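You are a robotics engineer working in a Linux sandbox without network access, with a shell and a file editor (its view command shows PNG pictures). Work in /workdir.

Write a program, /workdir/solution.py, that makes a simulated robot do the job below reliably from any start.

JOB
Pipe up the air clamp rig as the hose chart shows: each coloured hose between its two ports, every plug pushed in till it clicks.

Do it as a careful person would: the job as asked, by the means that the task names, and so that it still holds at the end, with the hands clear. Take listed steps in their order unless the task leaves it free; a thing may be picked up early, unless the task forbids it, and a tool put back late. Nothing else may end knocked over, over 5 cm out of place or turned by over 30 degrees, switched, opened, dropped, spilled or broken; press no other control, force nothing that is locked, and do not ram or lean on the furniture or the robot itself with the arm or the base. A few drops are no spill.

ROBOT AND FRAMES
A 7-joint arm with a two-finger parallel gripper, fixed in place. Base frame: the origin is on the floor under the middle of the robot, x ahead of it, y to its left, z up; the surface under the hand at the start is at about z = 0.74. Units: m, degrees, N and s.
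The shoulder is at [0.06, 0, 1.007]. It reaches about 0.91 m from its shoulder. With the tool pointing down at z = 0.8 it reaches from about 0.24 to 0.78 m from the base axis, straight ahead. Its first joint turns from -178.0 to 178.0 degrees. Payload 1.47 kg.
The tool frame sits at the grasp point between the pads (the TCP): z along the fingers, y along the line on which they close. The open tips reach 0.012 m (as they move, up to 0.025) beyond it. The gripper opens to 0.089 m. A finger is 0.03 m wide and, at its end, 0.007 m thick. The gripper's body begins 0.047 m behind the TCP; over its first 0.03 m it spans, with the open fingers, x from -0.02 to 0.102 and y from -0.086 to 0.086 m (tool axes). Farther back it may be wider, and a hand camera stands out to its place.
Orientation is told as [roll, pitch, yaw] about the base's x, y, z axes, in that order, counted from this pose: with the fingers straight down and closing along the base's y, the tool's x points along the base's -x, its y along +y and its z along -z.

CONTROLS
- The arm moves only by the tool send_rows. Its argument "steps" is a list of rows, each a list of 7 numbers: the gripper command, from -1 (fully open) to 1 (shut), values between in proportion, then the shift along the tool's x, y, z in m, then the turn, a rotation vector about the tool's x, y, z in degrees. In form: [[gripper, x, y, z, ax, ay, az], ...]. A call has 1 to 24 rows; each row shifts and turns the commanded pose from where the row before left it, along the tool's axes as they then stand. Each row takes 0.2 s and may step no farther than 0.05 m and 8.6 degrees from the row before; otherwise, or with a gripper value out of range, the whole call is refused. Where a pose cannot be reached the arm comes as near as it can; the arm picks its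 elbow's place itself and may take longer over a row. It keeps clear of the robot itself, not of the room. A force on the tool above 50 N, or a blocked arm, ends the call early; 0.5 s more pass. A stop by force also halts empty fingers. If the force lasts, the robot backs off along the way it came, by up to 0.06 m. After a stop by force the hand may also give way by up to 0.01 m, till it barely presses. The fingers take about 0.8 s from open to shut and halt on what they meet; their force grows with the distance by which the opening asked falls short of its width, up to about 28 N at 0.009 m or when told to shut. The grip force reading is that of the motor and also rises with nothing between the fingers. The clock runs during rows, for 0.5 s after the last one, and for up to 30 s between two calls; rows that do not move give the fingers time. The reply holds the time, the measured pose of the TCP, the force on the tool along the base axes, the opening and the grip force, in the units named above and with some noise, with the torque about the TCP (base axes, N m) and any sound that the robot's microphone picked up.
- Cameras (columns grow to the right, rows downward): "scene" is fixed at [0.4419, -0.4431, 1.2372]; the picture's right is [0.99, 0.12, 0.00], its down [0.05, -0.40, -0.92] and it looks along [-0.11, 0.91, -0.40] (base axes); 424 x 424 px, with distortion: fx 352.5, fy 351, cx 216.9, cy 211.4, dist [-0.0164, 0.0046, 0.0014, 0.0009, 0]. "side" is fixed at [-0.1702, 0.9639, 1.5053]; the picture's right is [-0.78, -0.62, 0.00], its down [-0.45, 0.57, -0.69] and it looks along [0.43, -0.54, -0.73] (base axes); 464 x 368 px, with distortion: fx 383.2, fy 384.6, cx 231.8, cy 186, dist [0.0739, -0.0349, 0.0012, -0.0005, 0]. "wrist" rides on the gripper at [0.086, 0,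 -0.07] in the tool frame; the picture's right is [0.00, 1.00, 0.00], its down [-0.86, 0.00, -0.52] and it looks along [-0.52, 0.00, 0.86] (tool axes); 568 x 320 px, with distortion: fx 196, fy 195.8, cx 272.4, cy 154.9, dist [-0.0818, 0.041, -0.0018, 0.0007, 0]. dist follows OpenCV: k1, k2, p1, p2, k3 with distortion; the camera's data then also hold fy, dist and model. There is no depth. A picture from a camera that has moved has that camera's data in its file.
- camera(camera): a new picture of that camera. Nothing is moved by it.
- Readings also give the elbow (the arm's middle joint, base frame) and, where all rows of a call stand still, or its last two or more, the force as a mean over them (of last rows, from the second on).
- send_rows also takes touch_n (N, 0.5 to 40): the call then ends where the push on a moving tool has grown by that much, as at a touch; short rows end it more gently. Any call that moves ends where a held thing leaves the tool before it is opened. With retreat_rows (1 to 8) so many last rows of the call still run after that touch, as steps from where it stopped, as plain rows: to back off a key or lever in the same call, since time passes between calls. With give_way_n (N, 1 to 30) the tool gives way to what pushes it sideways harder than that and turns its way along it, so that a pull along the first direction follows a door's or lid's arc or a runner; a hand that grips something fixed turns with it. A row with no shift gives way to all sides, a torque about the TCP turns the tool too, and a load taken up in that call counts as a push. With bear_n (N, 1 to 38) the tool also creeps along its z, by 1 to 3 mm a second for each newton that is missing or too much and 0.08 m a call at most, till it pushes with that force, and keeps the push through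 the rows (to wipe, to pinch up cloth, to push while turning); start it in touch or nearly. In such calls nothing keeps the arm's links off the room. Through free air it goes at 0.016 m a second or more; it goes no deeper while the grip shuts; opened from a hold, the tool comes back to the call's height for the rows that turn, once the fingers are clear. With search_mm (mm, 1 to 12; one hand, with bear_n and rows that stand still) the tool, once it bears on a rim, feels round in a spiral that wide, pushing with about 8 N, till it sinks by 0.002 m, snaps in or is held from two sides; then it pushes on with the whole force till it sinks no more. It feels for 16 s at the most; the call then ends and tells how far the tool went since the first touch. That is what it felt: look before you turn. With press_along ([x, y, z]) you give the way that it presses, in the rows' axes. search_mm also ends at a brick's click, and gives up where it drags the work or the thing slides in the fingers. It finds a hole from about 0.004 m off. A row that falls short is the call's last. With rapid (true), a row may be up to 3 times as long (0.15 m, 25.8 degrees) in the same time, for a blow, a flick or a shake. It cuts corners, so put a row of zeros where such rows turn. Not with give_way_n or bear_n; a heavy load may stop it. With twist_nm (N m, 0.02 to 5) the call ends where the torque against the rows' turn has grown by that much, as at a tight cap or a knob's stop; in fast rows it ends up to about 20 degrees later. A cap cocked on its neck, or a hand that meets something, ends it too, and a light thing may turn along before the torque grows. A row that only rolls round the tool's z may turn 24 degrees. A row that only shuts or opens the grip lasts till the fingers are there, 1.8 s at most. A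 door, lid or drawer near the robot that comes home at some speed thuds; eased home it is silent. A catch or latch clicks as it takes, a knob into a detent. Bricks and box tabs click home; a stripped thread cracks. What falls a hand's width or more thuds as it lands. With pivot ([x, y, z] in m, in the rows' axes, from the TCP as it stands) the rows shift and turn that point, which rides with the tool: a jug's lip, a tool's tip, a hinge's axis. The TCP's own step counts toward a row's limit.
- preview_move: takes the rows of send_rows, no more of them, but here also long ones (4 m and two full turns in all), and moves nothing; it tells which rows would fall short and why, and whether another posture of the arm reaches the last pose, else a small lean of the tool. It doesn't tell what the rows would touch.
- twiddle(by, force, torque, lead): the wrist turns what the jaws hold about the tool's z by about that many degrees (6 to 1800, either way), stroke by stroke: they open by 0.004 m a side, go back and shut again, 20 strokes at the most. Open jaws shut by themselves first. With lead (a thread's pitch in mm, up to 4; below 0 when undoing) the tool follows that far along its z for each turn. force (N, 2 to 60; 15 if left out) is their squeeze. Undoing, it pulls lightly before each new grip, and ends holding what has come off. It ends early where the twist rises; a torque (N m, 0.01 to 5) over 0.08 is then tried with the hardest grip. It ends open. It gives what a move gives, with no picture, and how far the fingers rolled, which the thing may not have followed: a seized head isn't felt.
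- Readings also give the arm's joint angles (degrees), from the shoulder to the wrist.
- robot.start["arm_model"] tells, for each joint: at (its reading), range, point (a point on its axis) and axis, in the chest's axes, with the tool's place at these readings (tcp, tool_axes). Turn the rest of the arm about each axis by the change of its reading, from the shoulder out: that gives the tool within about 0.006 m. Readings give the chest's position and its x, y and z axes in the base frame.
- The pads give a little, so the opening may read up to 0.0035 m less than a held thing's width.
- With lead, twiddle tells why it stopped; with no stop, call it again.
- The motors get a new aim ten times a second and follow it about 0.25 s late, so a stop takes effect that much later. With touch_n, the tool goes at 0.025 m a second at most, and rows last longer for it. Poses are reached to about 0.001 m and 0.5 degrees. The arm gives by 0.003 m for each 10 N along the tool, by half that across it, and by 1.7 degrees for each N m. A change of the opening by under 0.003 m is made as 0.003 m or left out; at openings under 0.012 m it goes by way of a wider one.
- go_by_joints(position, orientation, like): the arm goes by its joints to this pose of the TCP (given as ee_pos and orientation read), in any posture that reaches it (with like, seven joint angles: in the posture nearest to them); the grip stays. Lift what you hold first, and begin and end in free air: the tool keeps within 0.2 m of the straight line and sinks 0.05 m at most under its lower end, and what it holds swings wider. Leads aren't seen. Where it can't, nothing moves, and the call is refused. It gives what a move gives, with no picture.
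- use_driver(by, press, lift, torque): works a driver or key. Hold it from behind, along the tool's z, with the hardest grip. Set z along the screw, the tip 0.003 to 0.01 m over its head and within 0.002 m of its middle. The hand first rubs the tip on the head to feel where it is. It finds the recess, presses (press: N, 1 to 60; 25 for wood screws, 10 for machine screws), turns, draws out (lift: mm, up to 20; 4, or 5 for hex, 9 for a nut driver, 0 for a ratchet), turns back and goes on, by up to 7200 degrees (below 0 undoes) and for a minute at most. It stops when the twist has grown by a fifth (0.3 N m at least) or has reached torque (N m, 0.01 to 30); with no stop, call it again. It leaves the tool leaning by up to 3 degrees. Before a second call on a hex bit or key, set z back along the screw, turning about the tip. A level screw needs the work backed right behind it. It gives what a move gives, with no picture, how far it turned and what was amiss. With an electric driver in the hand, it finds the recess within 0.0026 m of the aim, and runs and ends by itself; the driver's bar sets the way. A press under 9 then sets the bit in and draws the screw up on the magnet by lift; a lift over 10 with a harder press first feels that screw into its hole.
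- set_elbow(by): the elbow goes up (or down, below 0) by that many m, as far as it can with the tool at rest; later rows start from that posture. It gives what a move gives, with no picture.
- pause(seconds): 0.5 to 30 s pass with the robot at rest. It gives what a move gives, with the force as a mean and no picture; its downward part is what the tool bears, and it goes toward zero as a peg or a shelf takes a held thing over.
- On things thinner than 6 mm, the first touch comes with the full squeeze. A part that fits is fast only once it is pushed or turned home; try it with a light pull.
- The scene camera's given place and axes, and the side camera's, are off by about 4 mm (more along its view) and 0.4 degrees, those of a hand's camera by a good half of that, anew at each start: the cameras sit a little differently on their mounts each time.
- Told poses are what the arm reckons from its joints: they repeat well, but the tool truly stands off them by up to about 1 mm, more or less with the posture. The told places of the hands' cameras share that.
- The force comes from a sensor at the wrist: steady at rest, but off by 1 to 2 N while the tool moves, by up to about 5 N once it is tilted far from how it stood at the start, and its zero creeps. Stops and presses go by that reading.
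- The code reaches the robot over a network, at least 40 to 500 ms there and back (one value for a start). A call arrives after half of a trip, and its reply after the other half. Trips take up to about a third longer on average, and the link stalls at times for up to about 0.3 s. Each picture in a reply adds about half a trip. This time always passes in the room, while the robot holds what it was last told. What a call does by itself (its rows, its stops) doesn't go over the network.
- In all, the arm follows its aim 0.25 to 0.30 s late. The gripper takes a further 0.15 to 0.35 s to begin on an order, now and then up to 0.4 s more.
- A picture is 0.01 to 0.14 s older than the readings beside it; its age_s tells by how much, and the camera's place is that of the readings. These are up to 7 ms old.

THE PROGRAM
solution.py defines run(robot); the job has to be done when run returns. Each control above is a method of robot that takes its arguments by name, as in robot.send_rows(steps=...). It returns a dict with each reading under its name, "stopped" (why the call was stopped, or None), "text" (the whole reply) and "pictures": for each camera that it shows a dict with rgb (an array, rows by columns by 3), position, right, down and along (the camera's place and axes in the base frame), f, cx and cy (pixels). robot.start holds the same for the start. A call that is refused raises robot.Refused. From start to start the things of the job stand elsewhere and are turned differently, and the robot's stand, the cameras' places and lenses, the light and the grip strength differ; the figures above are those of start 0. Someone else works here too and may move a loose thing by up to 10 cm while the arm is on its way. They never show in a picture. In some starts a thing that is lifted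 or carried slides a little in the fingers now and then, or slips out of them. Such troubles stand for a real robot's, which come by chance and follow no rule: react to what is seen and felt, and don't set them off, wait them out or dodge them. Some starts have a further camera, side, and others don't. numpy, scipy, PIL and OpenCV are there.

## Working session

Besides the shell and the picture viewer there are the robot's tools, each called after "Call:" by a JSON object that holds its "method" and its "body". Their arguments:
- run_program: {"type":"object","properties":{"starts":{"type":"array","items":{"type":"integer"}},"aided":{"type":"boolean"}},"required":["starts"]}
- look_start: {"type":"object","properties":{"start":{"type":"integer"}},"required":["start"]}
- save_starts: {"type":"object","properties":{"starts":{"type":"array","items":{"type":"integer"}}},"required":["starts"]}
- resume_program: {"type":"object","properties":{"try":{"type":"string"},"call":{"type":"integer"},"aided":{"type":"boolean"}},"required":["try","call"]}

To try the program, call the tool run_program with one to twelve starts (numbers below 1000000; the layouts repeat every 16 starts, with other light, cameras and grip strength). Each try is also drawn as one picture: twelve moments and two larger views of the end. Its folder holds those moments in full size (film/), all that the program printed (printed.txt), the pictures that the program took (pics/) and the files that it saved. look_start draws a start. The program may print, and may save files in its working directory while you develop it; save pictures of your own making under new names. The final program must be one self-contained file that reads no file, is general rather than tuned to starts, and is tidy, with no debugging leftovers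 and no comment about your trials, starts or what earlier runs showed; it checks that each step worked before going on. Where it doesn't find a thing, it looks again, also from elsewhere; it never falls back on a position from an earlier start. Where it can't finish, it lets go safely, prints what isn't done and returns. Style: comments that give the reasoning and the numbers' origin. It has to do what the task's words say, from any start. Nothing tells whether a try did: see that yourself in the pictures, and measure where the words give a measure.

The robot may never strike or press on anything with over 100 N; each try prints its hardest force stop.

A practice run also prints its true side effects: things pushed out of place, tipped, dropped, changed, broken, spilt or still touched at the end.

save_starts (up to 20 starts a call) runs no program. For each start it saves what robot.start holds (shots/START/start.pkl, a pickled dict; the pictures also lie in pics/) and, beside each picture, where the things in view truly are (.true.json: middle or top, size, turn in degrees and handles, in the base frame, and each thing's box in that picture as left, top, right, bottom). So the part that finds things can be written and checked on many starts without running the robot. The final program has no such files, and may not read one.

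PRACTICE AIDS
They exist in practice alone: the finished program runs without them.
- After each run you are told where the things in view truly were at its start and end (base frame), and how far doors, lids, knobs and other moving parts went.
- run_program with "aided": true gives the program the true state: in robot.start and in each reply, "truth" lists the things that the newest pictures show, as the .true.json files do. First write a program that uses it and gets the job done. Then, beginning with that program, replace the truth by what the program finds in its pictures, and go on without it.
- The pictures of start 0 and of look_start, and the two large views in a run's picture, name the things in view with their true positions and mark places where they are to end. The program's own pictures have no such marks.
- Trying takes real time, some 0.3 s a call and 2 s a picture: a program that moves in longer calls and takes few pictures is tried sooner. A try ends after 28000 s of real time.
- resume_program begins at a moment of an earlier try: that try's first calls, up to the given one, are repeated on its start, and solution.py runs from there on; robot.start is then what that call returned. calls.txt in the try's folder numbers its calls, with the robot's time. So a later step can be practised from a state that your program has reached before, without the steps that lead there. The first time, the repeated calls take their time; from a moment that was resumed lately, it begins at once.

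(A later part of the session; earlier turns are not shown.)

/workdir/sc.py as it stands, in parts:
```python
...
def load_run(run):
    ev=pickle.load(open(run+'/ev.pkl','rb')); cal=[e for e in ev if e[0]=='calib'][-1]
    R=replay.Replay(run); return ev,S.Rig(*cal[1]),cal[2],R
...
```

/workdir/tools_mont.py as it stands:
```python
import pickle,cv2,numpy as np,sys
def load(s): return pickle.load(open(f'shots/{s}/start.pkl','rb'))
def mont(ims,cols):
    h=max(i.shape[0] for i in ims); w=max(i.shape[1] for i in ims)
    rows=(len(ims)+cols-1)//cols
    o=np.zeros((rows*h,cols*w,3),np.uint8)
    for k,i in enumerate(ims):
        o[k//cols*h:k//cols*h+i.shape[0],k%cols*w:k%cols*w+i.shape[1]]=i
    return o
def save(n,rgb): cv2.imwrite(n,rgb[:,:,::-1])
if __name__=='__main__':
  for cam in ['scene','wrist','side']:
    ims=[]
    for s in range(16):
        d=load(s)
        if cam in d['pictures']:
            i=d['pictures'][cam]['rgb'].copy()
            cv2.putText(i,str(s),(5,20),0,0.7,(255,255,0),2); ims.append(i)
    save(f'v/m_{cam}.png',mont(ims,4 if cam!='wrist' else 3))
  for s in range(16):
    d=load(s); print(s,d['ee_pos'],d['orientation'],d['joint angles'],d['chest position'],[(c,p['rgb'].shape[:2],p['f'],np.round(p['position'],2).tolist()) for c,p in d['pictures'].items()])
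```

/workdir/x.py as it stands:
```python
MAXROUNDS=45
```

```bash
cd /workdir; cat dev_tail.py lg.py dg.py sc.py t20.py t27.py mkres.py build.sh; ls runs | tail -30
```

```text
import pickle, traceback, time as _time
class Logged:
    def __init__(s, robot):
        s.r = robot; s.start = robot.start; s.Refused = robot.Refused; s.log = [('start', {}, s.strip(robot.start))]
    def strip(s, r):
        r = dict(r); r['pictures'] = {c: {k: v for k, v in p.items() if k != 'rgb'} for c, p in r.get('pictures', {}).items()}
        return r
    def __getattr__(s, name):
        def call(**k):
            try:
                r = getattr(s.r, name)(**k)
            except s.Refused as e:
                s.log.append((name, k, {'refused': str(e)})); D('REFUSED', name, e); raise
            s.log.append((name, k, s.strip(r))); return r
        return call
LR=[None]; DBG=[]; EV=[]; _print=print
import resource
def D(*a):
    DBG.append(f"[{len(LR[0].log)-1 if LR[0] else 0}] "+' '.join(str(x) for x in a))
    if LR[0]: open('dbg.txt','a').write(DBG[-1]+'\n')
def _dump(): pickle.dump(LR[0].log, open('log.pkl', 'wb')); pickle.dump(EV, open('ev.pkl', 'wb'))
MAXROUNDS=int(globals().get('MAXROUNDS',99))
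class Enough(BaseException): pass
def print(*a):
    D('>>',*a)
    if 'has clicked' not in a[0] and 'All hoses' not in a[0]: _print(f"[{len(LR[0].log)-1 if LR[0] else 0}]",*a)
def L(rig,p): return (rig.local(p)*1e3).round().astype(int).tolist()
def PL(rig,p): return f"{p.colour} {L(rig,p.pos)} y{wrap(p.yaw-rig.yaw):.0f} r{p.rise:.0f}"
def GR(rig,g): return f"{L(rig,g.pos)} y{wrap(g.yaw-rig.yaw):.0f} ro{g.roll:.0f} p{g.pitch:.0f} gap{g.gap*1e3:.0f} bite{g.bite*1e3:.1f} in{np.linalg.norm(g.entry-g.pos)*1e3:.0f}"
def _wrap(cls,name,before=None,after=None):
    if not hasattr(cls,name): return
    f=getattr(cls,name)
    @functools.wraps(f)
    def g(s,*a,**k):
        if before: before(s,*a,**k)
        r=f(s,*a,**k)
        if after: after(s,r,*a,**k)
        return r
    setattr(cls,name,g)
def _truth(s):
    if not LR[0]: return []
    for n,k,r in reversed(LR[0].log):
        if 'truth' in r:
            t=r['truth']; t=t['things'] if isinstance(t,dict) else t; out=[]
            for x in t:
                if x['name'].endswith('hose plug'):
                    p=Plug(x['name'].split()[0],x['centre'],x['yaw']+90,x['tilt']-90); p.pos=p.pos-0.0075*p.axis; out.append(p)
            return out
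    return []
def _near(s,p,colour):
    t=[q for q in _truth(s) if q.colour==colour]
    return min(t,key=lambda q:np.linalg.norm(q.pos-p)) if t else None
def _surveyed(s,r,*a,**k):
    EV.append(('survey',len(LR[0].log)-1,len(r.views),dict(s.filled)))
    _dump()
    D('SURVEY',f"t={s.arm.reply['time']:.0f} mem={resource.getrusage(0).ru_maxrss//1000} cpu={_time.process_time():.0f}",' | '.join(PL(s.rig,p) for c in COLOURS for p in r.loose[c]),'MISSING',[c for c in COLOURS if len(r.loose[c])+len(r.ends[c])<2])
    if sum(e[0]=='survey' for e in EV)>MAXROUNDS: raise Enough()
def _closely(s,r,scene,plug,*a):
    q=_near(s,r.pos,r.colour)
    D('  close',PL(s.rig,r),'moved',(s.rig.axes@(r.pos-plug.pos)*1e3).round(1),*(('ERR',(s.rig.axes@(r.pos-q.pos)*1e3).round(1),round(wrap(r.yaw-q.yaw)),round(r.rise-q.rise)) if q else ()))
def _seen(h,r,views):
    v=views[-1]; m=np.average(h.middles,axis=0,weights=h.weights)
    q=min(_truth(None),key=lambda q:np.linalg.norm(q.pos-v.tool_pos),default=None)
    D('  hold',hasattr(h,'nut'),(m*1e3).round(1),'rise %.1f'%h.rise,'len',getattr(h,'length',None),*(('TRUE',((q.pos-v.tool_pos)@v.tool_axes*1e3).round(1),round(np.degrees(np.arcsin(-q.axis@v.tool_axes[:,2])))) if q else ()))
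_wrap(Job,'calibrate',after=lambda s,r:(EV.append(('calib',np.r_[s.rig.origin,s.rig.yaw],s.mount)),D('fine',s.rig.origin.round(4),round(s.rig.yaw,2),(s.mount*1e3).round(1),s.cal)))
_wrap(Job,'survey',after=_surveyed)
_wrap(Job,'options',after=lambda s,r,scene:D('  options',[(o[2].args[1].colour,o[2].args[2],round(float(o[0]),1)) for o in r if o[2].func.__name__=='pipe'],'best %.1f'%min([o[0] for o in r]+[999])))
_wrap(Job,'pipe',before=lambda s,scene,plug,port,grasp,route:D('PIPE',PL(s.rig,plug),'->',PORT_NAMES[port],np.round(route,1).tolist()))
_wrap(Job,'draw',before=lambda s,grasp,shift,turn,w:(D('DRAW',GR(s.rig,grasp),(s.rig.axes@shift*1e3).round(),round(turn),w),_print('draw',end=' ')))
_wrap(Job,'look_closely',after=_closely)
_wrap(Job,'take',before=lambda s,g,y:D('  take',GR(s.rig,g)),after=lambda s,r,g,y:D('  taken gap',s.arm.gap,(s.rig.axes@(s.arm.pos-g.pos)*1e3).round(1),'j5',s.arm.reply['joint angles'][4]))
_wrap(Hold,'see',after=_seen)
def _poked(s,l):
    if 'tip' not in l: return D('  press',' '.join(f"{d:.1f}@{f}" for d,f in s.pushlog),s.arm.heard)
    off=((s.arm.axes@l['tip'])@s.rig.inward-s.rig.local(l['mouth'])[1])*1e3
    D('  poke tip',(l['tip']*1e3).round(1),'pitch %.1f'%l['pose'][2],' '.join(f'{d+off:.1f}@{f}' for d,f in s.pushlog),s.arm.heard)
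Job.poked=_poked
_wrap(Job,'bring',after=lambda s,r,sc,pl,h,port,*a:D('  bore',(s.rig.axes@(r-s.rig.ports[port])*1e3).round(1)))
_rc=read_chart
def read_chart(v,rig):
    r=_rc(v,rig); D('chart',[(''.join(c[0] if c!='black' else 'k' for c in k),n) for k,n in v.readings.most_common(3) if n]); return r
if 'PRESET' in globals():
    _init=Job.__init__
    def _pi(s,r): _init(s,r); s.filled=dict(PRESET); s.clicked=set(PRESET)
    Job.__init__=_pi
    Job.find_rig=lambda s:Rig(*CAL[:4])
    def _cal(s): s.mount=np.array(CAL[4:]); EV.append(('calib',np.array(CAL[:4]),s.mount)); return True
    Job.calibrate=_cal
    Job.find_chart=lambda s:dict(enumerate("red blue blue red yellow green black green yellow black".split()))
_run = run
def run(robot):
    lr = LR[0] = Logged(robot); DBG.clear(); EV.clear(); t=_time.time()
    try:
        _run(lr)
    except Enough: pass
    except Exception:
        _print(traceback.format_exc()); D(traceback.format_exc())
    finally:
        _print('clicks',sum('has clicked' in x for x in DBG),'pokes',sum('poke tip' in x for x in DBG),'real',round(_time.time()-t))
        _dump()
import sys,pickle,numpy as np
import solution as S
run=sys.argv[1]; a,b=int(sys.argv[2]),int(sys.argv[3])
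log=pickle.load(open(run+'/log.pkl','rb')); ev=pickle.load(open(run+'/ev.pkl','rb')); rig=S.Rig(*ev[0][1])
for i in range(a,b+1):
    n,k,r=log[i]
    if 'refused' in r: print(i,n,r); continue
    if n=='camera': continue
    o=r['orientation']
    print(i,n[:6],len(k.get('steps',[])),{x:y for x,y in k.items() if x not in('steps','like','position','orientation')},'t',r['time'],(rig.local(np.array(r['ee_pos']))*1e3).round(1),np.round([o[0],o[1],S.wrap(o[2]-rig.yaw)],1),'F',(rig.axes@np.array(r.get('mean force',r['wrist_force']))).round(1),'gap',r['finger_gap'],r['grip_force'],'J',np.round(r['joint angles']).astype(int).tolist(),(r['stopped'] or '')[:50],r.get('heard',''))
import sys,re
run=sys.argv[1]; a=int(sys.argv[2]) if len(sys.argv)>2 else 0; b=int(sys.argv[3]) if len(sys.argv)>3 else 99999; pat=sys.argv[4] if len(sys.argv)>4 else '.'
for l in open(run+'/dbg.txt'):
    m=re.match(r'\[(\d+)\]',l)
    if (not m or a<=int(m[1])<=b) and re.search(pat,l): print(re.sub(r' +',' ',l.rstrip().replace("'","").replace(', ',',').replace('Trying again: ','!! '))[:260])
import sys,pickle,numpy as np,cv2,functools
import solution as S, replay
from tools_mont import *
COL={'blue':(40,90,255),'red':(255,40,40),'yellow':(255,220,0),'green':(0,200,60),'black':(0,0,0)}
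@functools.cache
def load_run(run):
    ev=pickle.load(open(run+'/ev.pkl','rb')); cal=[e for e in ev if e[0]=='calib'][-1]
    R=replay.Replay(run); return ev,S.Rig(*cal[1]),cal[2],R
def job_at(run,call):
    ev,rig,mount,R=load_run(run)
    e=[e for e in ev if e[0]=='survey' and e[1]<=call][-1]
    job=S.Job(R); job.rig=rig; job.mount=mount; arm=job.arm; vs=[]
    for i,(n,k,r) in enumerate(R.log[1:e[1]+1],1):
        if 'ee_pos' in r: arm.take(r)
        if 'wrist' in r.get('pictures',{}) and i>e[1]-80: vs.append(S.View(r['pictures']['wrist'],arm,mount))
    job.filled=dict(e[3]); job.clicked=set(e[3]); job.chart=dict(enumerate("red blue blue red yellow green black green yellow black".split()))
    return job,S.Scene(vs[-e[2]:],rig,arm,job.chart,job.filled)
def surveys(run): return [e[1] for e in load_run(run)[0] if e[0]=='survey']
def draw(scene,sc=0.8):
    rig=scene.rig; im=np.full((int(620*sc),int(1080*sc),3),225,np.uint8)
    px=lambda u,n:(int((u*1e3+520)*sc),int((80-n*1e3)*sc)); pz=lambda u,z:(int((u*1e3+520)*sc),int((615-z*1e3)*sc))
    for b in S.RIG_BOXES: cv2.rectangle(im,px(b[0],b[2]),px(b[1],b[3]),(150,150,150),-1)
    for c,cl in scene.clouds.items():
        l=rig.local(cl)
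        for u,n,z in l[np.argsort(l[:,2])]:
            f=min(z/0.12,1)*0.7; cv2.circle(im,px(u,n),1,tuple(int(x*(1-f)+255*f) for x in COL[c]) if z<0.06 else (255,0,255),-1); cv2.circle(im,pz(u,z),1,COL[c],-1)
    for c,ln in scene.lines.items():
        for u,n,z in rig.local(ln): im[px(u,n)[::-1]]=(255,255,255) if c!='yellow' else (0,0,0); im[pz(u,z)[::-1]]=(255,255,255) if c!='yellow' else (0,0,0)
    for c,ps in list(scene.loose.items())+[(c,[p]) for c in scene.lacks for p in [scene.last_seen(c)] if p]:
        for p in ps: cv2.arrowedLine(im,px(*rig.local(p.pos)[:2]),px(*rig.local(p.pos+0.03*p.axis)[:2]),(120,0,120),2)
    return im
if __name__=='__main__':
    ims=[]
    for a in sys.argv[1:]:
        run,call=a.split(':'); job,scene=job_at('runs/'+run,int(call)); i=draw(scene); cv2.putText(i,a,(5,15),0,0.5,(0,0,0),1); ims.append(i)
    save('v/a.png',mont(ims,2))
import sys,numpy as np,cv2,solution as S,replay
from tools_mont import *
from sc import load_run
ims=[]
for a in sys.argv[1:]:
    run,call=a.split(':'); ev,rig,mount,R=load_run('runs/'+run)
    p=R.log[int(call)][2]['pictures']['wrist']['rgb']
    i=cv2.resize(p[40:290,150:400],None,fx=2,fy=2,interpolation=cv2.INTER_CUBIC); cv2.putText(i,a,(5,15),0,0.5,(255,255,0),1); ims.append(i)
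save('v/a.png',mont(ims,3))
import sys,pickle,numpy as np,time
import solution as S, sc
def show(job,scene,n=2):
    o=sorted(job.options(scene),key=lambda o:o[0]); rig=job.rig; seen=[]; out=[]
    for c,p,f in o:
        if any(np.allclose(p,q) for q in seen): continue
        seen.append(p)
        if len(seen)>n: break
        if f.func.__name__=='pipe': out.append('%.0f pipe %s>%d'%(c,S.PL(rig,f.args[1]),f.args[2]))
        elif f.func.__name__=='draw': g,sh,tu,w=f.args; out.append('%.0f draw %s %s t%d'%(c,S.L(rig,g.centre),(rig.axes@sh*1e3).round().astype(int).tolist()[:2],tu))
    return ' | '.join(out).replace(', ',',')
for a in sys.argv[1:]:
    run,calls=a.split(':')
    for call in calls.split(','):
        job,scene=sc.job_at('runs/'+run,int(call)); print(run[4:],call,''.join(map(str,job.filled)),show(job,scene,3))
    sc.load_run.cache_clear()
import sys,pickle,numpy as np
run,call,rounds='runs/'+sys.argv[1],int(sys.argv[2]),sys.argv[3]
ev=pickle.load(open(run+'/ev.pkl','rb')); cal=[e for e in ev if e[0]=='calib'][-1]; e=[e for e in ev if e[0]=='survey' and e[1]<=call][-1]
open('x.py','w').write(f"MAXROUNDS={rounds}\nPRESET={ {int(k):v for k,v in e[3].items()} }\nCAL={np.r_[cal[1],cal[2]].tolist()}\n"+'\n'.join(sys.argv[4:])+'\n')
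#!/bin/sh
cd /workdir; cat src/[0-9]*.py ${1:-/dev/null} dev_tail.py > solution.py
009_start2
009_start7
010_start1
010_start4
011_start1
011_start4
012_start1
012_start4
013_start0
013_start14
013_start2
013_start9
014_start2
015_start2
016_start0
017_start14
018_start14
019_start19
019_start21
019_start23
019_start24
019_start28
019_start29
020_start24
021_start17
021_start20
021_start22
021_start26
021_start27
021_start31
```

```bash
cd /workdir; ./build.sh x.py; python dg.py runs/021_start20 625 680; python lg.py runs/021_start20 640 656; echo; python dg.py runs/021_start22 430 480; python lg.py runs/021_start22 444 460
```

```text
[639] SURVEY t=909 mem=835 cpu=89 green [-17,-127,7] y23 r-0 | green [97,-72,8] y10 r-3 MISSING []
[639] options [(green,5,39.8),(green,7,67.8)] best 33.4
[639] DRAW [106,-118,26] y11 ro0 p0 gap18 bite4.5 in0 [-89. -16. 0.] 0 -1
[640] take [106,-118,26] y11 ro0 p0 gap18 bite4.5 in0
[644] taken gap 0.0052 [0.3 0.8 0.8] j5 5.6
[646] >> !! the hose has caught on something.
[671] SURVEY t=960 mem=835 cpu=97 green [-1,-56,9] y71 r-11 | green [-26,-100,7] y60 r-1 MISSING []
[671] options [(green,7,283.0),(green,5,40.0)] best 35.6
[671] DRAW [143,-111,46] y51 ro0 p0 gap18 bite9.0 in0 [ 84. -32. 0.] 0 -1
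[672] take [143,-111,46] y51 ro0 p0 gap18 bite9.0 in0
[676] taken gap 0.0056 [ 0.2 -0.9 0.8] j5 3.9
[678] >> !! the hose has caught on something.
640 send_r 8 {} t 919.6 [ 111.2 -147.1  149.7] [ 0.1  0.  10.8] F [-0.2  0.6  1.3] gap 0.0244 0.2 J [50, 8, -9, 120, 2, 51, 164]  
641 send_r 1 {} t 920.7 [ 111.2 -147.1  149.7] [ 0.1  0.  10.9] F [0.  0.8 1.4] gap 0.0184 0.0 J [50, 8, -9, 120, 2, 51, 164]  
642 send_r 2 {} t 921.8 [ 105.8 -118.   149.7] [ 0.1  0.  10.9] F [0.1 0.8 1.5] gap 0.0184 0.0 J [50, 14, -8, 113, 3, 53, 165]  
643 send_r 5 {'touch_n': 5} t 927.6 [ 105.9 -116.8   26.4] [ 0.1  0.  10.4] F [-0.1  0.3  2.5] gap 0.0184 0.0 J [50, 27, -7, 118, 6, 36, 163]  
644 send_r 1 {} t 929.1 [ 105.9 -116.8   26.3] [ 0.1  0.  10.4] F [-0.2  0.7  1.7] gap 0.0052 27.3 J [50, 27, -7, 118, 6, 36, 163]  
645 send_r 2 {'touch_n': 5} t 930.2 [ 105.9 -117.4   31.1] [-0.4 -0.1 10.4] F [0.  0.7 1.3] gap 0.0052 27.6 J [50, 26, -8, 118, 5, 36, 164]  
646 send_r 4 {'touch_n': 5} t 934.7 [  23.9 -132.2   32.9] [-0.4 -0.2 10.9] F [3.  2.1 1.6] gap 0.0048 27.9 J [58, 24, -6, 121, 4, 35, 173] stopped in row 4: the force on the tool changed by 
647 send_r 1 {} t 936.0 [  23.7 -131.9   33.2] [-0.5 -0.2 10.9] F [3.2 2.3 1.6] gap 0.0244 0.0 J [58, 24, -6, 121, 4, 35, 174]  
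648 send_r 4 {} t 937.5 [  23.7 -133.1   81.5] [-0.5 -0.1 10.9] F [2.7 2.  0.5] gap 0.024 0.1 J [59, 18, -7, 120, 2, 42, 174]  
649 send_r 3 {} t 938.7 [  26.8 -124.5  142.8] [-0.7 -1.8 10.2] F [  3.9  29.1 -20.9] gap 0.0224 0.0 J [59, 12, -7, 117, 1, 49, 175]  
650 send_r 3 {} t 939.7 [  26.4 -123.4  143.4] [-1.9 -3.5 11.2] F [  3.8  22.  -15.1] gap 0.0228 0.0 J [59, 11, -7, 119, 0, 46, 176] stopped in row 2: the force on the tool passed its 
652 send_r 5 {} t 941.1 [  53.1 -122.4  145.4] [-1.9 -5.1  7.1] F [ -6.3  21.1 -14.2] gap 0.0244 1.4 J [57, 10, -8, 121, 0, 44, 177] stopped in row 3: the force on the tool passed its 
654 send_r 8 {} t 943.5 [ 324.9 -162.8  174.4] [0.6 1.6 0.7] F [-0.1  0.6  1.3] gap 0.024 0.2 J [36, 16, -20, 106, 6, 60, 148]  
656 send_r 5 {} t 945.5 [359.8 -49.9 149.7] [-0.1  0.2 -0.2] F [-0.4  0.9  1.6] gap 0.024 0.1 J [31, 40, -17, 74, 12, 67, 149]  

[443] SURVEY t=594 mem=836 cpu=57 blue [-300,-32,7] y-10 r1 | blue [-391,-18,8] y-9 r1 | green [183,-78,7] y-10 r0 | green [91,-69,7] y-12 r0 MISSING []
[443] options [(blue,2,140.0),(green,7,31.3),(green,5,87.1)] best 25.2
[443] DRAW [78,-127,26] y-13 ro0 p0 gap18 bite2.4 in0 [-13. -59. 0.] 0 0
[444] take [78,-127,26] y-13 ro0 p0 gap18 bite2.4 in0
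[448] taken gap 0.0053 [-0. 0.1 -0.2] j5 -0.4
[450] >> !! the hose has caught on something.
[473] SURVEY t=641 mem=836 cpu=69 blue [-391,-18,7] y-9 r1 | blue [-300,-32,7] y-9 r1 | green [180,-83,7] y-10 r1 | green [83,-88,7] y-10 r-0 MISSING []
[473] options [(blue,2,104.5),(green,7,31.9),(green,5,6.3)] best 6.3
[473] PIPE green [83,-88,7] y-10 r-0 -> VALVE D [0.2,0.0,0.0]
444 send_r 4 {} t 607.3 [  71.4 -156.3  150.4] [ -0.1   0.3 -13.3] F [-0.1 -0.2 -0.3] gap 0.0244 0.1 J [45, 7, 1, 122, 0, 51, -165]  
445 send_r 1 {} t 608.5 [  71.3 -155.2  150.6] [ -0.1   0.3 -13.3] F [-0.1 -0.2 -0.1] gap 0.0177 0.1 J [45, 7, 1, 122, 0, 51, -165]  
446 send_r 2 {} t 609.5 [  78.8 -127.3  151. ] [  0.   -0.2 -13.3] F [-0.3 -0.3  0.3] gap 0.0177 0.0 J [44, 12, 1, 116, 0, 52, -166]  
447 send_r 5 {'touch_n': 5} t 615.4 [  78.3 -126.5   25.7] [  0.   -0.2 -13.3] F [-0.2 -0.1  1.7] gap 0.0177 0.0 J [45, 25, 0, 120, 0, 34, -166]  
448 send_r 1 {} t 617.4 [  78.3 -126.7   25.3] [  0.   -0.1 -13.3] F [-0.2 -0.1  1.6] gap 0.0053 27.4 J [45, 25, 0, 120, 0, 34, -166]  
449 send_r 2 {'touch_n': 5} t 618.4 [  78.6 -126.8   31.3] [  0.   -0.1 -13.3] F [-0.1  0.2 -0.5] gap 0.0053 27.6 J [45, 24, 0, 120, 0, 35, -166]  
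450 send_r 3 {'touch_n': 5} t 620.4 [  72.6 -148.3   33.5] [  0.1  -0.2 -13. ] F [-1.   3.   0.2] gap 0.0053 28.0 J [45, 21, 1, 126, -1, 33, -165] stopped in row 2: the force on the tool changed by 
451 send_r 1 {} t 621.6 [  73.9 -149.1   31.4] [ -0.1   0.3 -13. ] F [0.2 1.8 0.2] gap 0.0232 0.1 J [45, 21, 1, 125, -1, 34, -166]  
452 send_r 4 {} t 623.0 [  73.4 -148.3   82.3] [  0.    0.1 -13. ] F [ 0.4  2.6 -1.1] gap 0.0237 0.0 J [44, 15, 2, 124, -1, 41, -165]  
453 send_r 3 {} t 624.2 [  73.4 -138.1  140.5] [ -0.3  -1.5 -13.7] F [ -0.1  37.7 -29. ] gap 0.0239 0.1 J [44, 9, 3, 121, -2, 48, -164]  
454 send_r 4 {} t 625.1 [  66.9 -135.3  142.6] [ -0.4  -3.2 -10.9] F [  7.5  33.8 -25.6] gap 0.0223 0.0 J [44, 9, 3, 122, -2, 46, -165] stopped in row 2: the force on the tool passed its 
456 send_r 4 {} t 626.4 [ 116.  -149.2  156.3] [  0.3  -2.  -17.2] F [-0.3 -0.7  0.2] gap 0.0237 0.1 J [39, 6, 2, 122, 0, 49, -166] stopped in row 4: the force on the tool passed its 
458 send_r 7 {} t 628.7 [ 322.8 -160.2  167.3] [  0.6   0.3 -35. ] F [-0.2  0.1 -0.1] gap 0.0232 0.1 J [25, 15, -8, 108, 3, 57, -174]  
460 send_r 4 {} t 630.3 [359.2 -49.9 149.5] [ -0.1  -0.1 -33.3] F [-0.2  0.1  0. ] gap 0.0232 0.1 J [25, 39, -7, 75, 5, 66, -175]  
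```

```bash
cd /workdir; python dg.py runs/021_start17 700 770; python lg.py runs/021_start17 722 740
```

```text
[720] SURVEY t=1029 mem=843 cpu=85 blue [-270,-87,7] y37 r1 MISSING []
[720] options [(blue,1,64.2)] best 27.7
[720] DRAW [-267,-91,26] y37 ro0 p-0 gap39 bite5.4 in0 [ 83. -36. 0.] -14 -1
[722] take [-267,-91,26] y37 ro0 p-0 gap39 bite5.4 in0
[726] taken gap 0.0149 [-0.1 -0.1 -0. ] j5 7.2
[753] SURVEY t=1082 mem=843 cpu=90 blue [-212,-98,7] y36 r0 MISSING []
[753] options [(blue,1,2.5)] best 2.5
[753] PIPE blue [-212,-98,7] y36 r0 -> CLAMP 2 [2.5,0.0,0.0]
[762] close blue [-213,-99,8] y36 r1 moved [-0.4 -0.4 0.8] ERR [-0.2 0.7 -0.6] 0 1
[762] take [-210,-102,26] y36 ro0 p-0 gap27 bite6.2 in0
[766] taken gap 0.0151 [0.5 0.1 0.5] j5 -31.8
[767] >> !! the hose slipped out.
722 send_r 13 {} t 1038.5 [-250.2 -115.4  150. ] [-0.1  0.  40.4] F [ 0.9 -0.2 -0.2] gap 0.024 0.1 J [73, 32, 7, 86, -4, 62, 175]  
723 send_r 1 {} t 1040.0 [-250.2 -115.4  150.4] [-0.1  0.  40.9] F [ 0.6 -0.3 -0.2] gap 0.0389 0.1 J [72, 32, 7, 86, -4, 62, 174]  
724 send_r 2 {} t 1041.1 [-266.9  -90.8  150.2] [ 0.   0.  36.3] F [ 0.6 -0.3 -0.2] gap 0.0389 0.0 J [80, 39, -3, 75, 2, 66, 175]  
725 send_r 5 {'touch_n': 5} t 1047.0 [-267.5  -90.8   26.3] [ 0.   0.  36.8] F [ 0.5 -0.4  0.1] gap 0.0389 0.0 J [83, 48, -8, 80, 7, 52, 172]  
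726 send_r 1 {} t 1048.5 [-267.5  -91.1   26.1] [ 0.   0.  36.8] F [ 0.4 -1.1  0.1] gap 0.0149 28.0 J [84, 48, -8, 81, 7, 52, 172]  
727 send_r 2 {'touch_n': 5} t 1049.6 [-267.7  -90.4   32.5] [ 0.  -0.1 36.4] F [ 0.9 -1.9 -0.4] gap 0.0149 27.7 J [84, 48, -8, 80, 7, 52, 172]  
728 send_r 4 {'touch_n': 5} t 1054.1 [-186.2 -125.9   32.9] [ 0.  -0.1 23.1] F [-3.3  1.1  0.1] gap 0.0149 28.2 J [92, 36, -22, 103, 18, 44, 173]  
729 send_r 1 {} t 1055.4 [-184.2 -126.6   31.8] [ 0.  -0.1 23.1] F [-1.9  0.3 -0. ] gap 0.0235 0.7 J [92, 36, -22, 103, 18, 44, 173]  
730 send_r 4 {} t 1057.0 [-184.4 -126.3   81.9] [ 0.  -0.1 23.1] F [-0.6 -0.4 -0.7] gap 0.0235 0.4 J [93, 31, -23, 102, 16, 50, 174]  
731 send_r 3 {} t 1058.3 [-186.5 -125.6  146.5] [ 0.1 -0.1 23.4] F [-6.6  7.1 -9.9] gap 0.0233 0.1 J [97, 27, -28, 98, 14, 58, 175]  
732 go_by_ 0 {} t 1059.7 [-185.7 -125.   146.1] [-0.1  0.2 36. ] F [-1.1  1.8 -3.1] gap 0.0235 0.3 J [79, 24, -7, 98, 3, 58, 170]  
733 send_r 3 {} t 1061.9 [-182.7 -142.4  148.1] [ 0.7 -1.9 36.8] F [ -8.4  11.4 -11.2] gap 0.0235 0.0 J [78, 20, -6, 105, 4, 53, 169] stopped in row 3: the force on the tool passed its 
735 send_r 6 {} t 1063.3 [-158.  -142.8  154.4] [ 1.2 -4.7 33.3] F [-6.2  8.6 -9. ] gap 0.0233 0.0 J [77, 16, -7, 111, 5, 49, 169] stopped in row 3: the force on the tool passed its 
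737 send_r 9 {} t 1066.0 [ 162.4 -164.1  175.2] [-0.7  0.9 -0.4] F [ 0.5 -0.5 -0.1] gap 0.0245 0.0 J [58, 5, -22, 120, 1, 56, 170]  
739 send_r 5 {} t 1068.0 [ 319.8 -160.   170.8] [-0.2  0.1  0.2] F [ 0.6 -0.4  0.1] gap 0.0245 0.0 J [44, 16, -28, 108, 8, 58, 147]  
```

```bash
cd /workdir; cat > t29.py <<'E'
import sys,numpy as np,cv2,solution as S,replay
from tools_mont import *
from sc import load_run
ims=[]
for a in sys.argv[1:]:
    run,call=a.split(':'); ev,rig,mount,R=load_run('runs/'+run)
    p=R.log[int(call)][2]['pictures']['wrist']['rgb'].copy()
    cv2.putText(p,a,(5,15),0,0.5,(255,255,0),1); ims.append(p)
save('v/a.png',mont(ims,3))
E
python t29.py 021_start20:651 021_start20:653 021_start20:655 021_start22:455 021_start22:457 021_start22:459 021_start17:734 021_start17:736 021_start17:738; ls runs/021_start20 runs/021_start20/pics | head -30
```

```text
runs/021_start20:
calls.txt
dbg.txt
ev.pkl
film
film.png
log.pkl
pics
printed.txt
solution.py

runs/021_start20/pics:
000_scene.json
000_scene.png
000_side.json
000_side.png
000_wrist.json
000_wrist.png
003_wrist.json
003_wrist.png
005_wrist.json
005_wrist.png
008_wrist.json
008_wrist.png
011_wrist.json
011_wrist.png
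013_wrist.json
013_wrist.png
015_wrist.json
015_wrist.png
```

View /workdir/v/a.png

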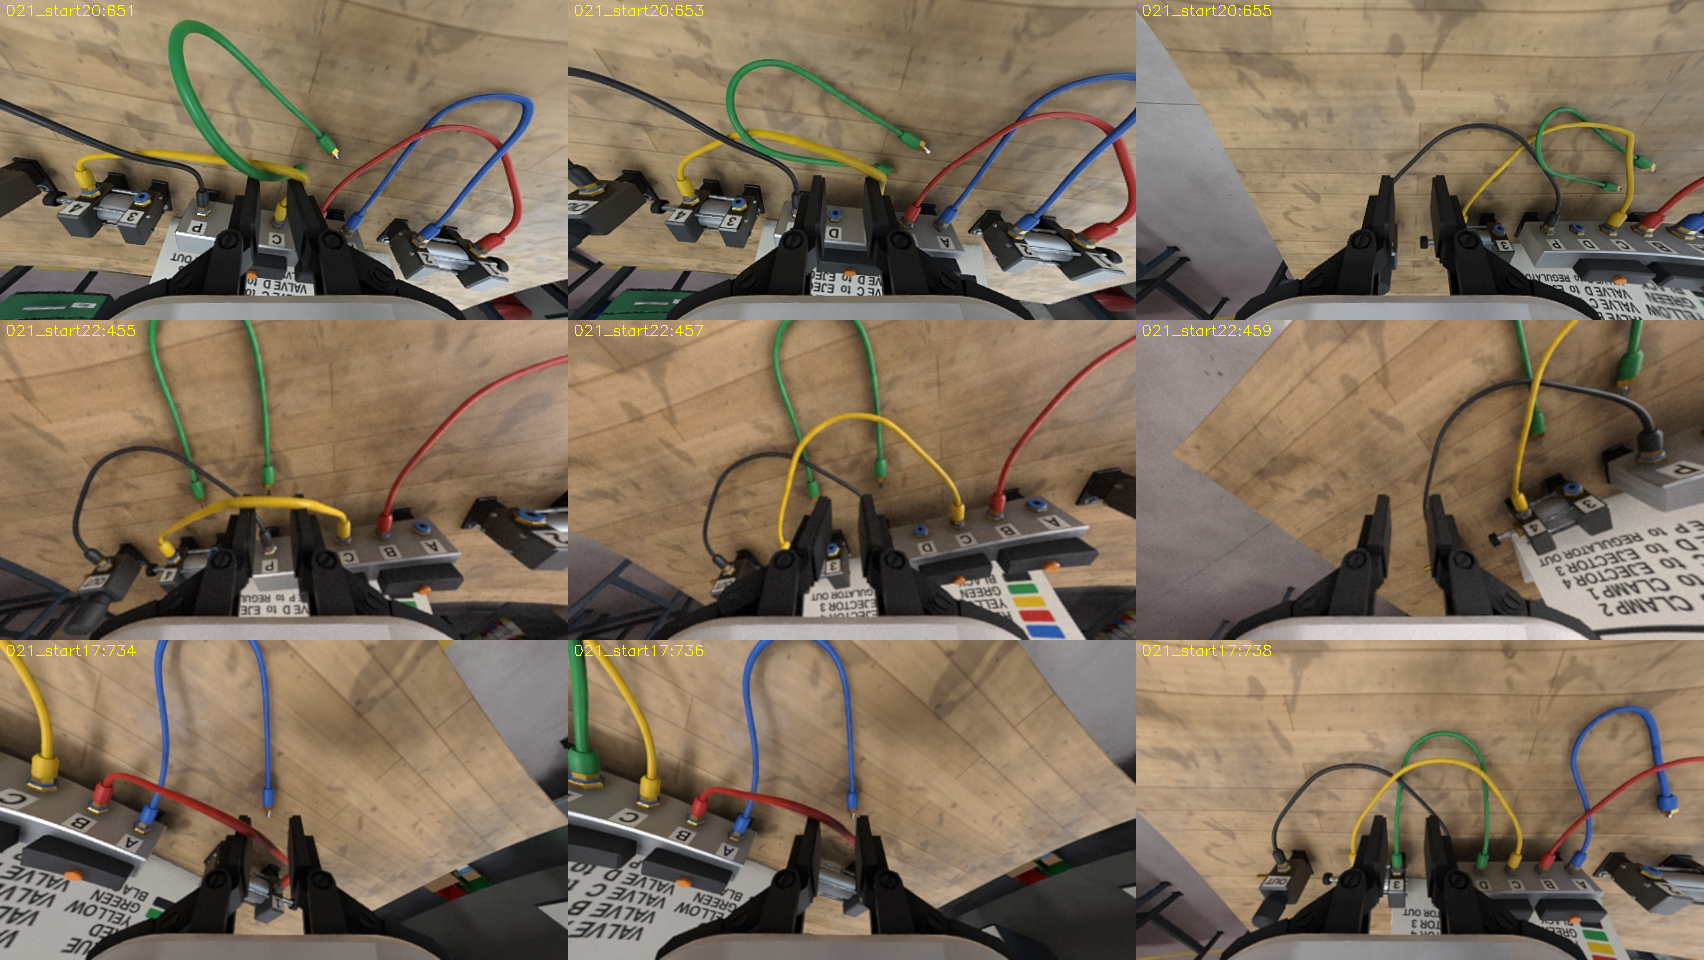

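```bash
cd /workdir; python dg.py runs/021_start26 380 600 'SURVEY|options|PIPE|DRAW|>>'; python sc.py 021_start26:470 021_start26:520 021_start26:560 021_start26:584
```

```text
[389] SURVEY t=517 mem=816 cpu=46 green [204,-23,7] y7 r1 | green [295,-13,7] y7 r1 | black [336,-195,7] y-37 r0 | black [261,-136,8] y-35 r-4 MISSING []
[389] options [(green,5,32.1),(green,7,53.4),(black,9,23.8),(black,6,36.6)] best 23.8
[389] PIPE black [336,-195,7] y-37 r0 -> REGULATOR OUT [1.5,-1.0,0.0]
[420] >> The black hose has clicked into REGULATOR OUT.
[446] SURVEY t=598 mem=830 cpu=51 green [204,-23,7] y6 r1 | green [295,-12,7] y7 r1 | black [230,-107,8] y33 r-2 MISSING []
[446] options [(green,5,16.6),(green,7,53.4),(black,6,159.1)] best 16.6
[446] PIPE green [204,-23,7] y6 r1 -> VALVE D [1.0,-1.0,15.0]
[478] >> The green hose has clicked into VALVE D.
[503] SURVEY t=677 mem=830 cpu=57 green [278,-15,7] y-28 r1 | black [173,-74,9] y37 r-4 MISSING []
[503] options [(black,6,0.3)] best 0.3
[503] PIPE black [173,-74,9] y37 r-4 -> VALVE P [0.3,-1.0,0.0]
[536] >> The black hose has clicked into VALVE P.
[560] SURVEY t=751 mem=830 cpu=62 green [258,-16,7] y-32 r1 MISSING []
[560] options [] best 999.0
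[584] SURVEY t=782 mem=910 cpu=68 green [258,-16,7] y-32 r1 MISSING []
[584] options [] best 999.0
[584] >> Not finished: no hold is to be had on the remaining hoses. Still to be plugged: EJECTOR 3.
```

View /workdir/v/a.png

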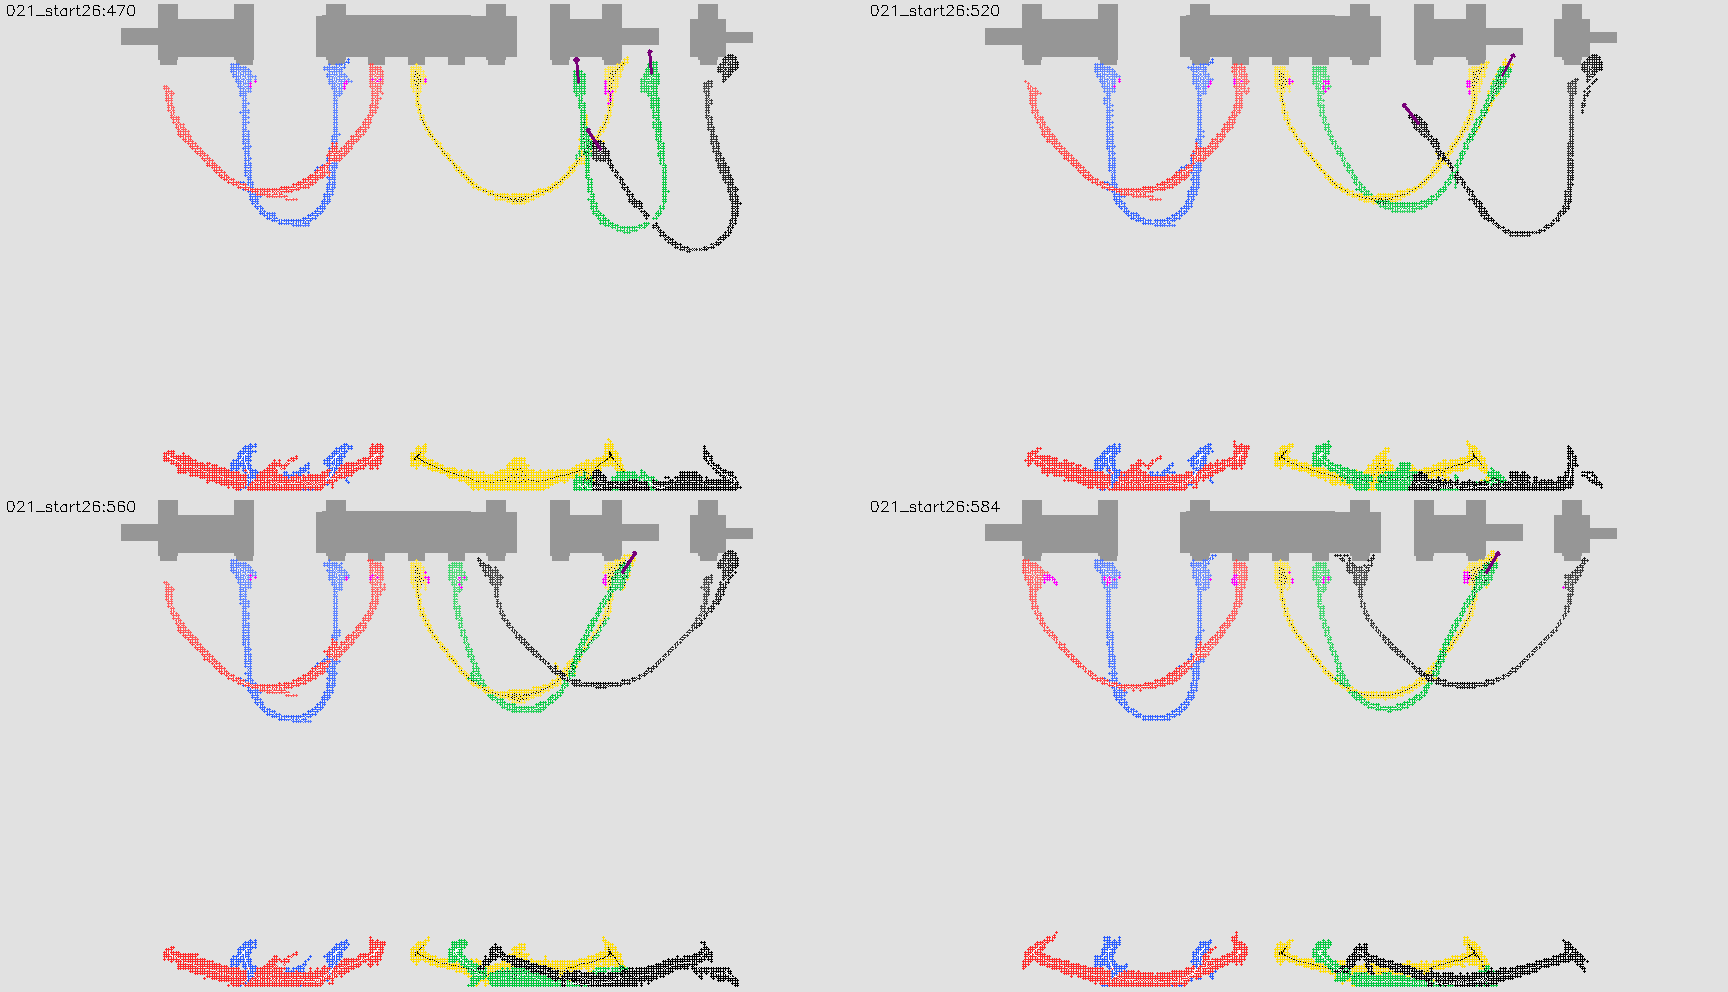

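```bash
cd /workdir; python dg.py runs/021_start17 370 440; python lg.py runs/021_start17 388 404; python dg.py runs/021_start22 275 335;  python lg.py runs/021_start22 284 300
```

```text
[382] SURVEY t=541 mem=813 cpu=47 blue [-263,-67,7] y-10 r1 | blue [-354,-51,7] y-10 r1 | red [-36,-184,7] y-82 r-5 | yellow [-77,-51,6] y9 r1 | yellow [14,-35,7] y10 r1 MISSING []
[382] options [(blue,2,20.3),(blue,1,56.6),(red,3,8.5),(yellow,4,29.5),(yellow,8,17.7)] best 8.5
[382] PIPE red [-36,-184,7] y-82 r-5 -> VALVE B [0.0,0.0,0.0]
[389] close red [-37,-184,9] y-83 r0 moved [-1. -0.2 1.4] ERR [-0.4 0. 0.2] 0 2
[389] take [-42,-184,26] y-83 ro0 p-0 gap27 bite7.3 in10
[394] taken gap 0.0156 [-0.6 0.6 0.5] j5 1.2
[402] hold True [-3.5 -0.1 21.8] rise -1.4 len 8.9 TRUE [ 4.6 0. 17.6] -2
[402] bore [-0.3 -0. 0.2]
[418] poke tip [-33.9 -0.1 24.5] pitch -1.4 3.3@-0(0,0) 6.0@-0(-0,0) 6.2@7(2,2) 6.3@13(2,4) 6.3@17(1,3) 6.3@22(0,1) 6.5@27(1,1) 6.7@31(-0,-0) 9.2@32(-0,-1) 9.3@36(0,0) 9.5@38(-1,2) 9.6@37(-1,1) 9.9@37(-1,1)
[432] poke tip [-33.9 -0.1 24.5] pitch -1.4 7.2@1(-0,0) 7.4@8(1,3) 7.5@14(1,3) 7.5@20(1,3) 7.7@23(1,2) 8.0@29(1,1) 8.5@34(1,-0) 8.5@38(0,1) 8.7@38(-1,1) 9.0@40(-1,3) 9.2@38(-1,1) 9.4@38(-2,1)
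[432] >> !! no click at VALVE B.
388 send_r 3 {} t 554.5 [ -41.4 -183.6   92.2] [ -0.3   0.  -82.2] F [ 0.5 -0.1 -0.3] gap 0.0235 0.2 J [64, 11, -4, 128, 1, 42, -83]  
390 send_r 1 {} t 556.5 [ -41.4 -183.8   92.2] [ -0.2   0.  -82.2] F [ 0.5 -0.1 -0.2] gap 0.0269 0.1 J [64, 11, -4, 128, 1, 42, -83]  
391 send_r 2 {} t 557.6 [ -31.9 -183.1   92.2] [  0.3   0.1 -82.6] F [ 0.1  0.  -0.1] gap 0.0269 0.0 J [63, 10, -4, 129, 1, 41, -84]  
392 send_r 3 {'touch_n': 5} t 561.2 [ -30.7 -183.1   26.5] [ -0.1  -0.2 -82.7] F [ 0.3 -0.1  0. ] gap 0.0269 0.1 J [62, 19, -3, 130, 2, 31, -84]  
393 send_r 2 {'touch_n': 6} t 562.5 [ -42.2 -184.6   26.7] [ -0.1  -0.2 -82.7] F [ 0.3  0.  -0.5] gap 0.0269 0.1 J [63, 19, -3, 130, 1, 31, -82]  
394 send_r 1 {} t 564.0 [ -42.3 -183.7   26.6] [ -0.1  -0.2 -82.7] F [ 0.5 -0.  -0.3] gap 0.0156 27.8 J [63, 19, -3, 130, 1, 31, -82]  
395 send_r 3 {'touch_n': 5} t 566.6 [ -42.6 -184.1   69.8] [ -0.1  -0.2 -82.7] F [ 0.1 -0.3 -0.7] gap 0.0156 28.1 J [63, 13, -2, 129, 0, 38, -82]  
396 send_r 12 {'touch_n': 5} t 570.7 [ -48.9 -104.5   69.9] [ 0.1  1.8 -0.1] F [ 0.   0.  -0.5] gap 0.0156 28.1 J [52, 27, 8, 108, -4, 47, -163]  
397 send_r 2 {'touch_n': 5} t 571.8 [ -50.2 -104.7   69.7] [ 0.   2.3 -0.2] F [ 0.1 -0.1 -0.4] gap 0.0156 27.5 J [52, 27, 8, 108, -4, 48, -163]  
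399 send_r 2 {'touch_n': 5} t 574.1 [-50.3 -77.2  64.2] [ 0.   2.3 -0.2] F [ 0.2 -0.1 -0.5] gap 0.0156 28.0 J [52, 32, 8, 100, -5, 50, -164]  
401 send_r 2 {'touch_n': 5} t 575.9 [-49.4 -59.3  64.3] [0.1 1.8 0.2] F [ 0.2 -0.1 -0.4] gap 0.0156 27.3 J [51, 35, 8, 96, -5, 51, -164]  
403 send_r 2 {'touch_n': 5} t 577.9 [-51.1 -38.6  69.8] [ 0.1 -1.   0. ] F [ 0.1 -0.2 -0.7] gap 0.0156 27.6 J [51, 36, 8, 94, -6, 50, -164]  
404 send_r 5 {} t 579.6 [-50.8 -28.9  69.3] [ 0.1 -1.   0. ] F [ 0.1 -0.1 -0.6] gap 0.0156 28.0 J [51, 38, 8, 90, -6, 51, -164]  
[278] SURVEY t=364 mem=817 cpu=38 blue [-300,-32,7] y-9 r1 | blue [-391,-18,7] y-8 r-1 | red [11,-173,10] y-90 r-3 | yellow [37,-20,7] y23 r1 | green [183,-78,7] y-9 r0 | green [95,-69,8] y-16 r-4 MISSING []
[278] options [(blue,2,136.6),(red,3,12.8),(green,7,37.2),(green,5,99.4)] best 12.8
[278] PIPE red [11,-173,10] y-90 r-3 -> VALVE B [0.0,0.0,0.0]
[285] close red [11,-174,10] y-90 r0 moved [-0. -0.4 0.8] ERR [ 0.2 -0. -2. ] 1 2
[285] take [6,-174,26] y-90 ro0 p-0 gap21 bite8.9 in25
[290] taken gap 0.0156 [-0.5 0.5 -0.4] j5 4.0
[298] hold True [-4.9 -0.3 15.5] rise 0.7 len 9.4 TRUE [15. 0.3 13.7] -4
[298] bore [-0.3 0. -0.1]
[305] poke tip [-35.4 -0.3 15.1] pitch 0.7 5.8@-0(-0,0) 8.2@-0(-0,0) 11.1@-0(-0,0) 13.9@-0(-0,0) 17.1@-0(-0,0)
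[305] >> !! no click at VALVE B.
[328] >> The red plug is not in VALVE B.
[328] SURVEY t=429 mem=817 cpu=45 blue [-300,-32,7] y-9 r1 | blue [-391,-18,7] y-8 r-0 | red [-152,-30,7] y-19 r2 | yellow [40,-17,7] y8 r1 | green [183,-78,7] y-10 r0 | green [91,-69,7] y-12 r1 MISSING []
[328] options [(blue,2,150.5),(red,3,8.4),(yellow,8,2.3),(green,7,37.3),(green,5,93.6)] best 2.3
[328] PIPE yellow [40,-17,7] y8 r1 -> EJECTOR 4 [0.6,-1.0,0.0]
284 send_r 3 {} t 377.2 [   5.4 -173.3   95.2] [  0.1  -0.1 -89.9] F [-0.4 -0.1 -0.3] gap 0.0237 0.2 J [59, 10, -4, 128, 1, 41, -81]  
286 send_r 1 {} t 378.9 [   5.4 -173.1   95.2] [  0.2  -0.2 -89.8] F [-0.2 -0.1 -0.2] gap 0.0207 0.0 J [59, 10, -4, 128, 1, 41, -81]  
287 send_r 2 {} t 379.9 [  31.2 -173.7   95.3] [ -0.4   0.3 -90.2] F [-0.1 -0.1  0.1] gap 0.0207 0.1 J [56, 10, -5, 129, 2, 42, -85]  
288 send_r 3 {'touch_n': 5} t 383.4 [  31.7 -173.9   26. ] [  0.1  -0.1 -90.3] F [-0.3 -0.   0.2] gap 0.0207 0.1 J [59, 19, -7, 130, 4, 31, -87]  
289 send_r 2 {'touch_n': 6} t 385.2 [   5.5 -173.2   25.7] [  0.1  -0.1 -90.8] F [-0.3 -0.3  0.2] gap 0.0207 0.1 J [61, 20, -6, 130, 4, 31, -82]  
290 send_r 1 {} t 386.6 [   5.7 -173.2   25.7] [  0.1  -0.1 -90.8] F [-0.  -0.1 -0.1] gap 0.0156 28.3 J [61, 20, -6, 130, 4, 31, -82]  
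291 send_r 3 {'touch_n': 5} t 389.1 [   6.2 -173.6   67.8] [  0.1  -0.1 -90.8] F [-0.1 -0.2 -0.4] gap 0.0156 27.8 J [61, 14, -7, 129, 2, 37, -82]  
292 send_r 13 {'touch_n': 5} t 393.5 [ -50.6 -104.    68. ] [-0.2  2.2  0. ] F [-0.6  0.1 -0.2] gap 0.0156 27.3 J [53, 28, 7, 108, -4, 47, -164]  
293 send_r 2 {'touch_n': 5} t 394.5 [ -49.4 -105.1   67.8] [ 0.3  2.1 -0.1] F [-0.6  0.1 -0.5] gap 0.0156 28.0 J [52, 27, 7, 108, -3, 47, -164]  
295 send_r 2 {'touch_n': 5} t 396.6 [-49.8 -77.5  61.5] [-0.2  2.2  0.3] F [-0.3 -0.  -0.2] gap 0.0156 28.3 J [53, 32, 7, 101, -4, 49, -164]  
297 send_r 2 {'touch_n': 5} t 398.2 [-50.6 -59.1  61. ] [-0.2  2.1 -0.2] F [-0.4 -0.1 -0.7] gap 0.0156 28.1 J [52, 36, 6, 96, -4, 51, -164]  
299 send_r 2 {'touch_n': 5} t 399.9 [-50.7 -40.   61.1] [0.2 1.  0. ] F [-0.3 -0.3 -0.6] gap 0.0156 27.6 J [52, 38, 7, 91, -5, 52, -165]  
300 send_r 5 {} t 401.5 [-50.2 -29.3  61. ] [ 0.2  1.  -0.1] F [-0.5 -0.1 -0.4] gap 0.0156 27.8 J [52, 40, 7, 88, -5, 53, -165]  
```

```bash
cd /workdir; python t20.py 021_start17:398 021_start17:400 021_start17:402 021_start22:294 021_start22:296 021_start22:298
```

```text
(no output)
```

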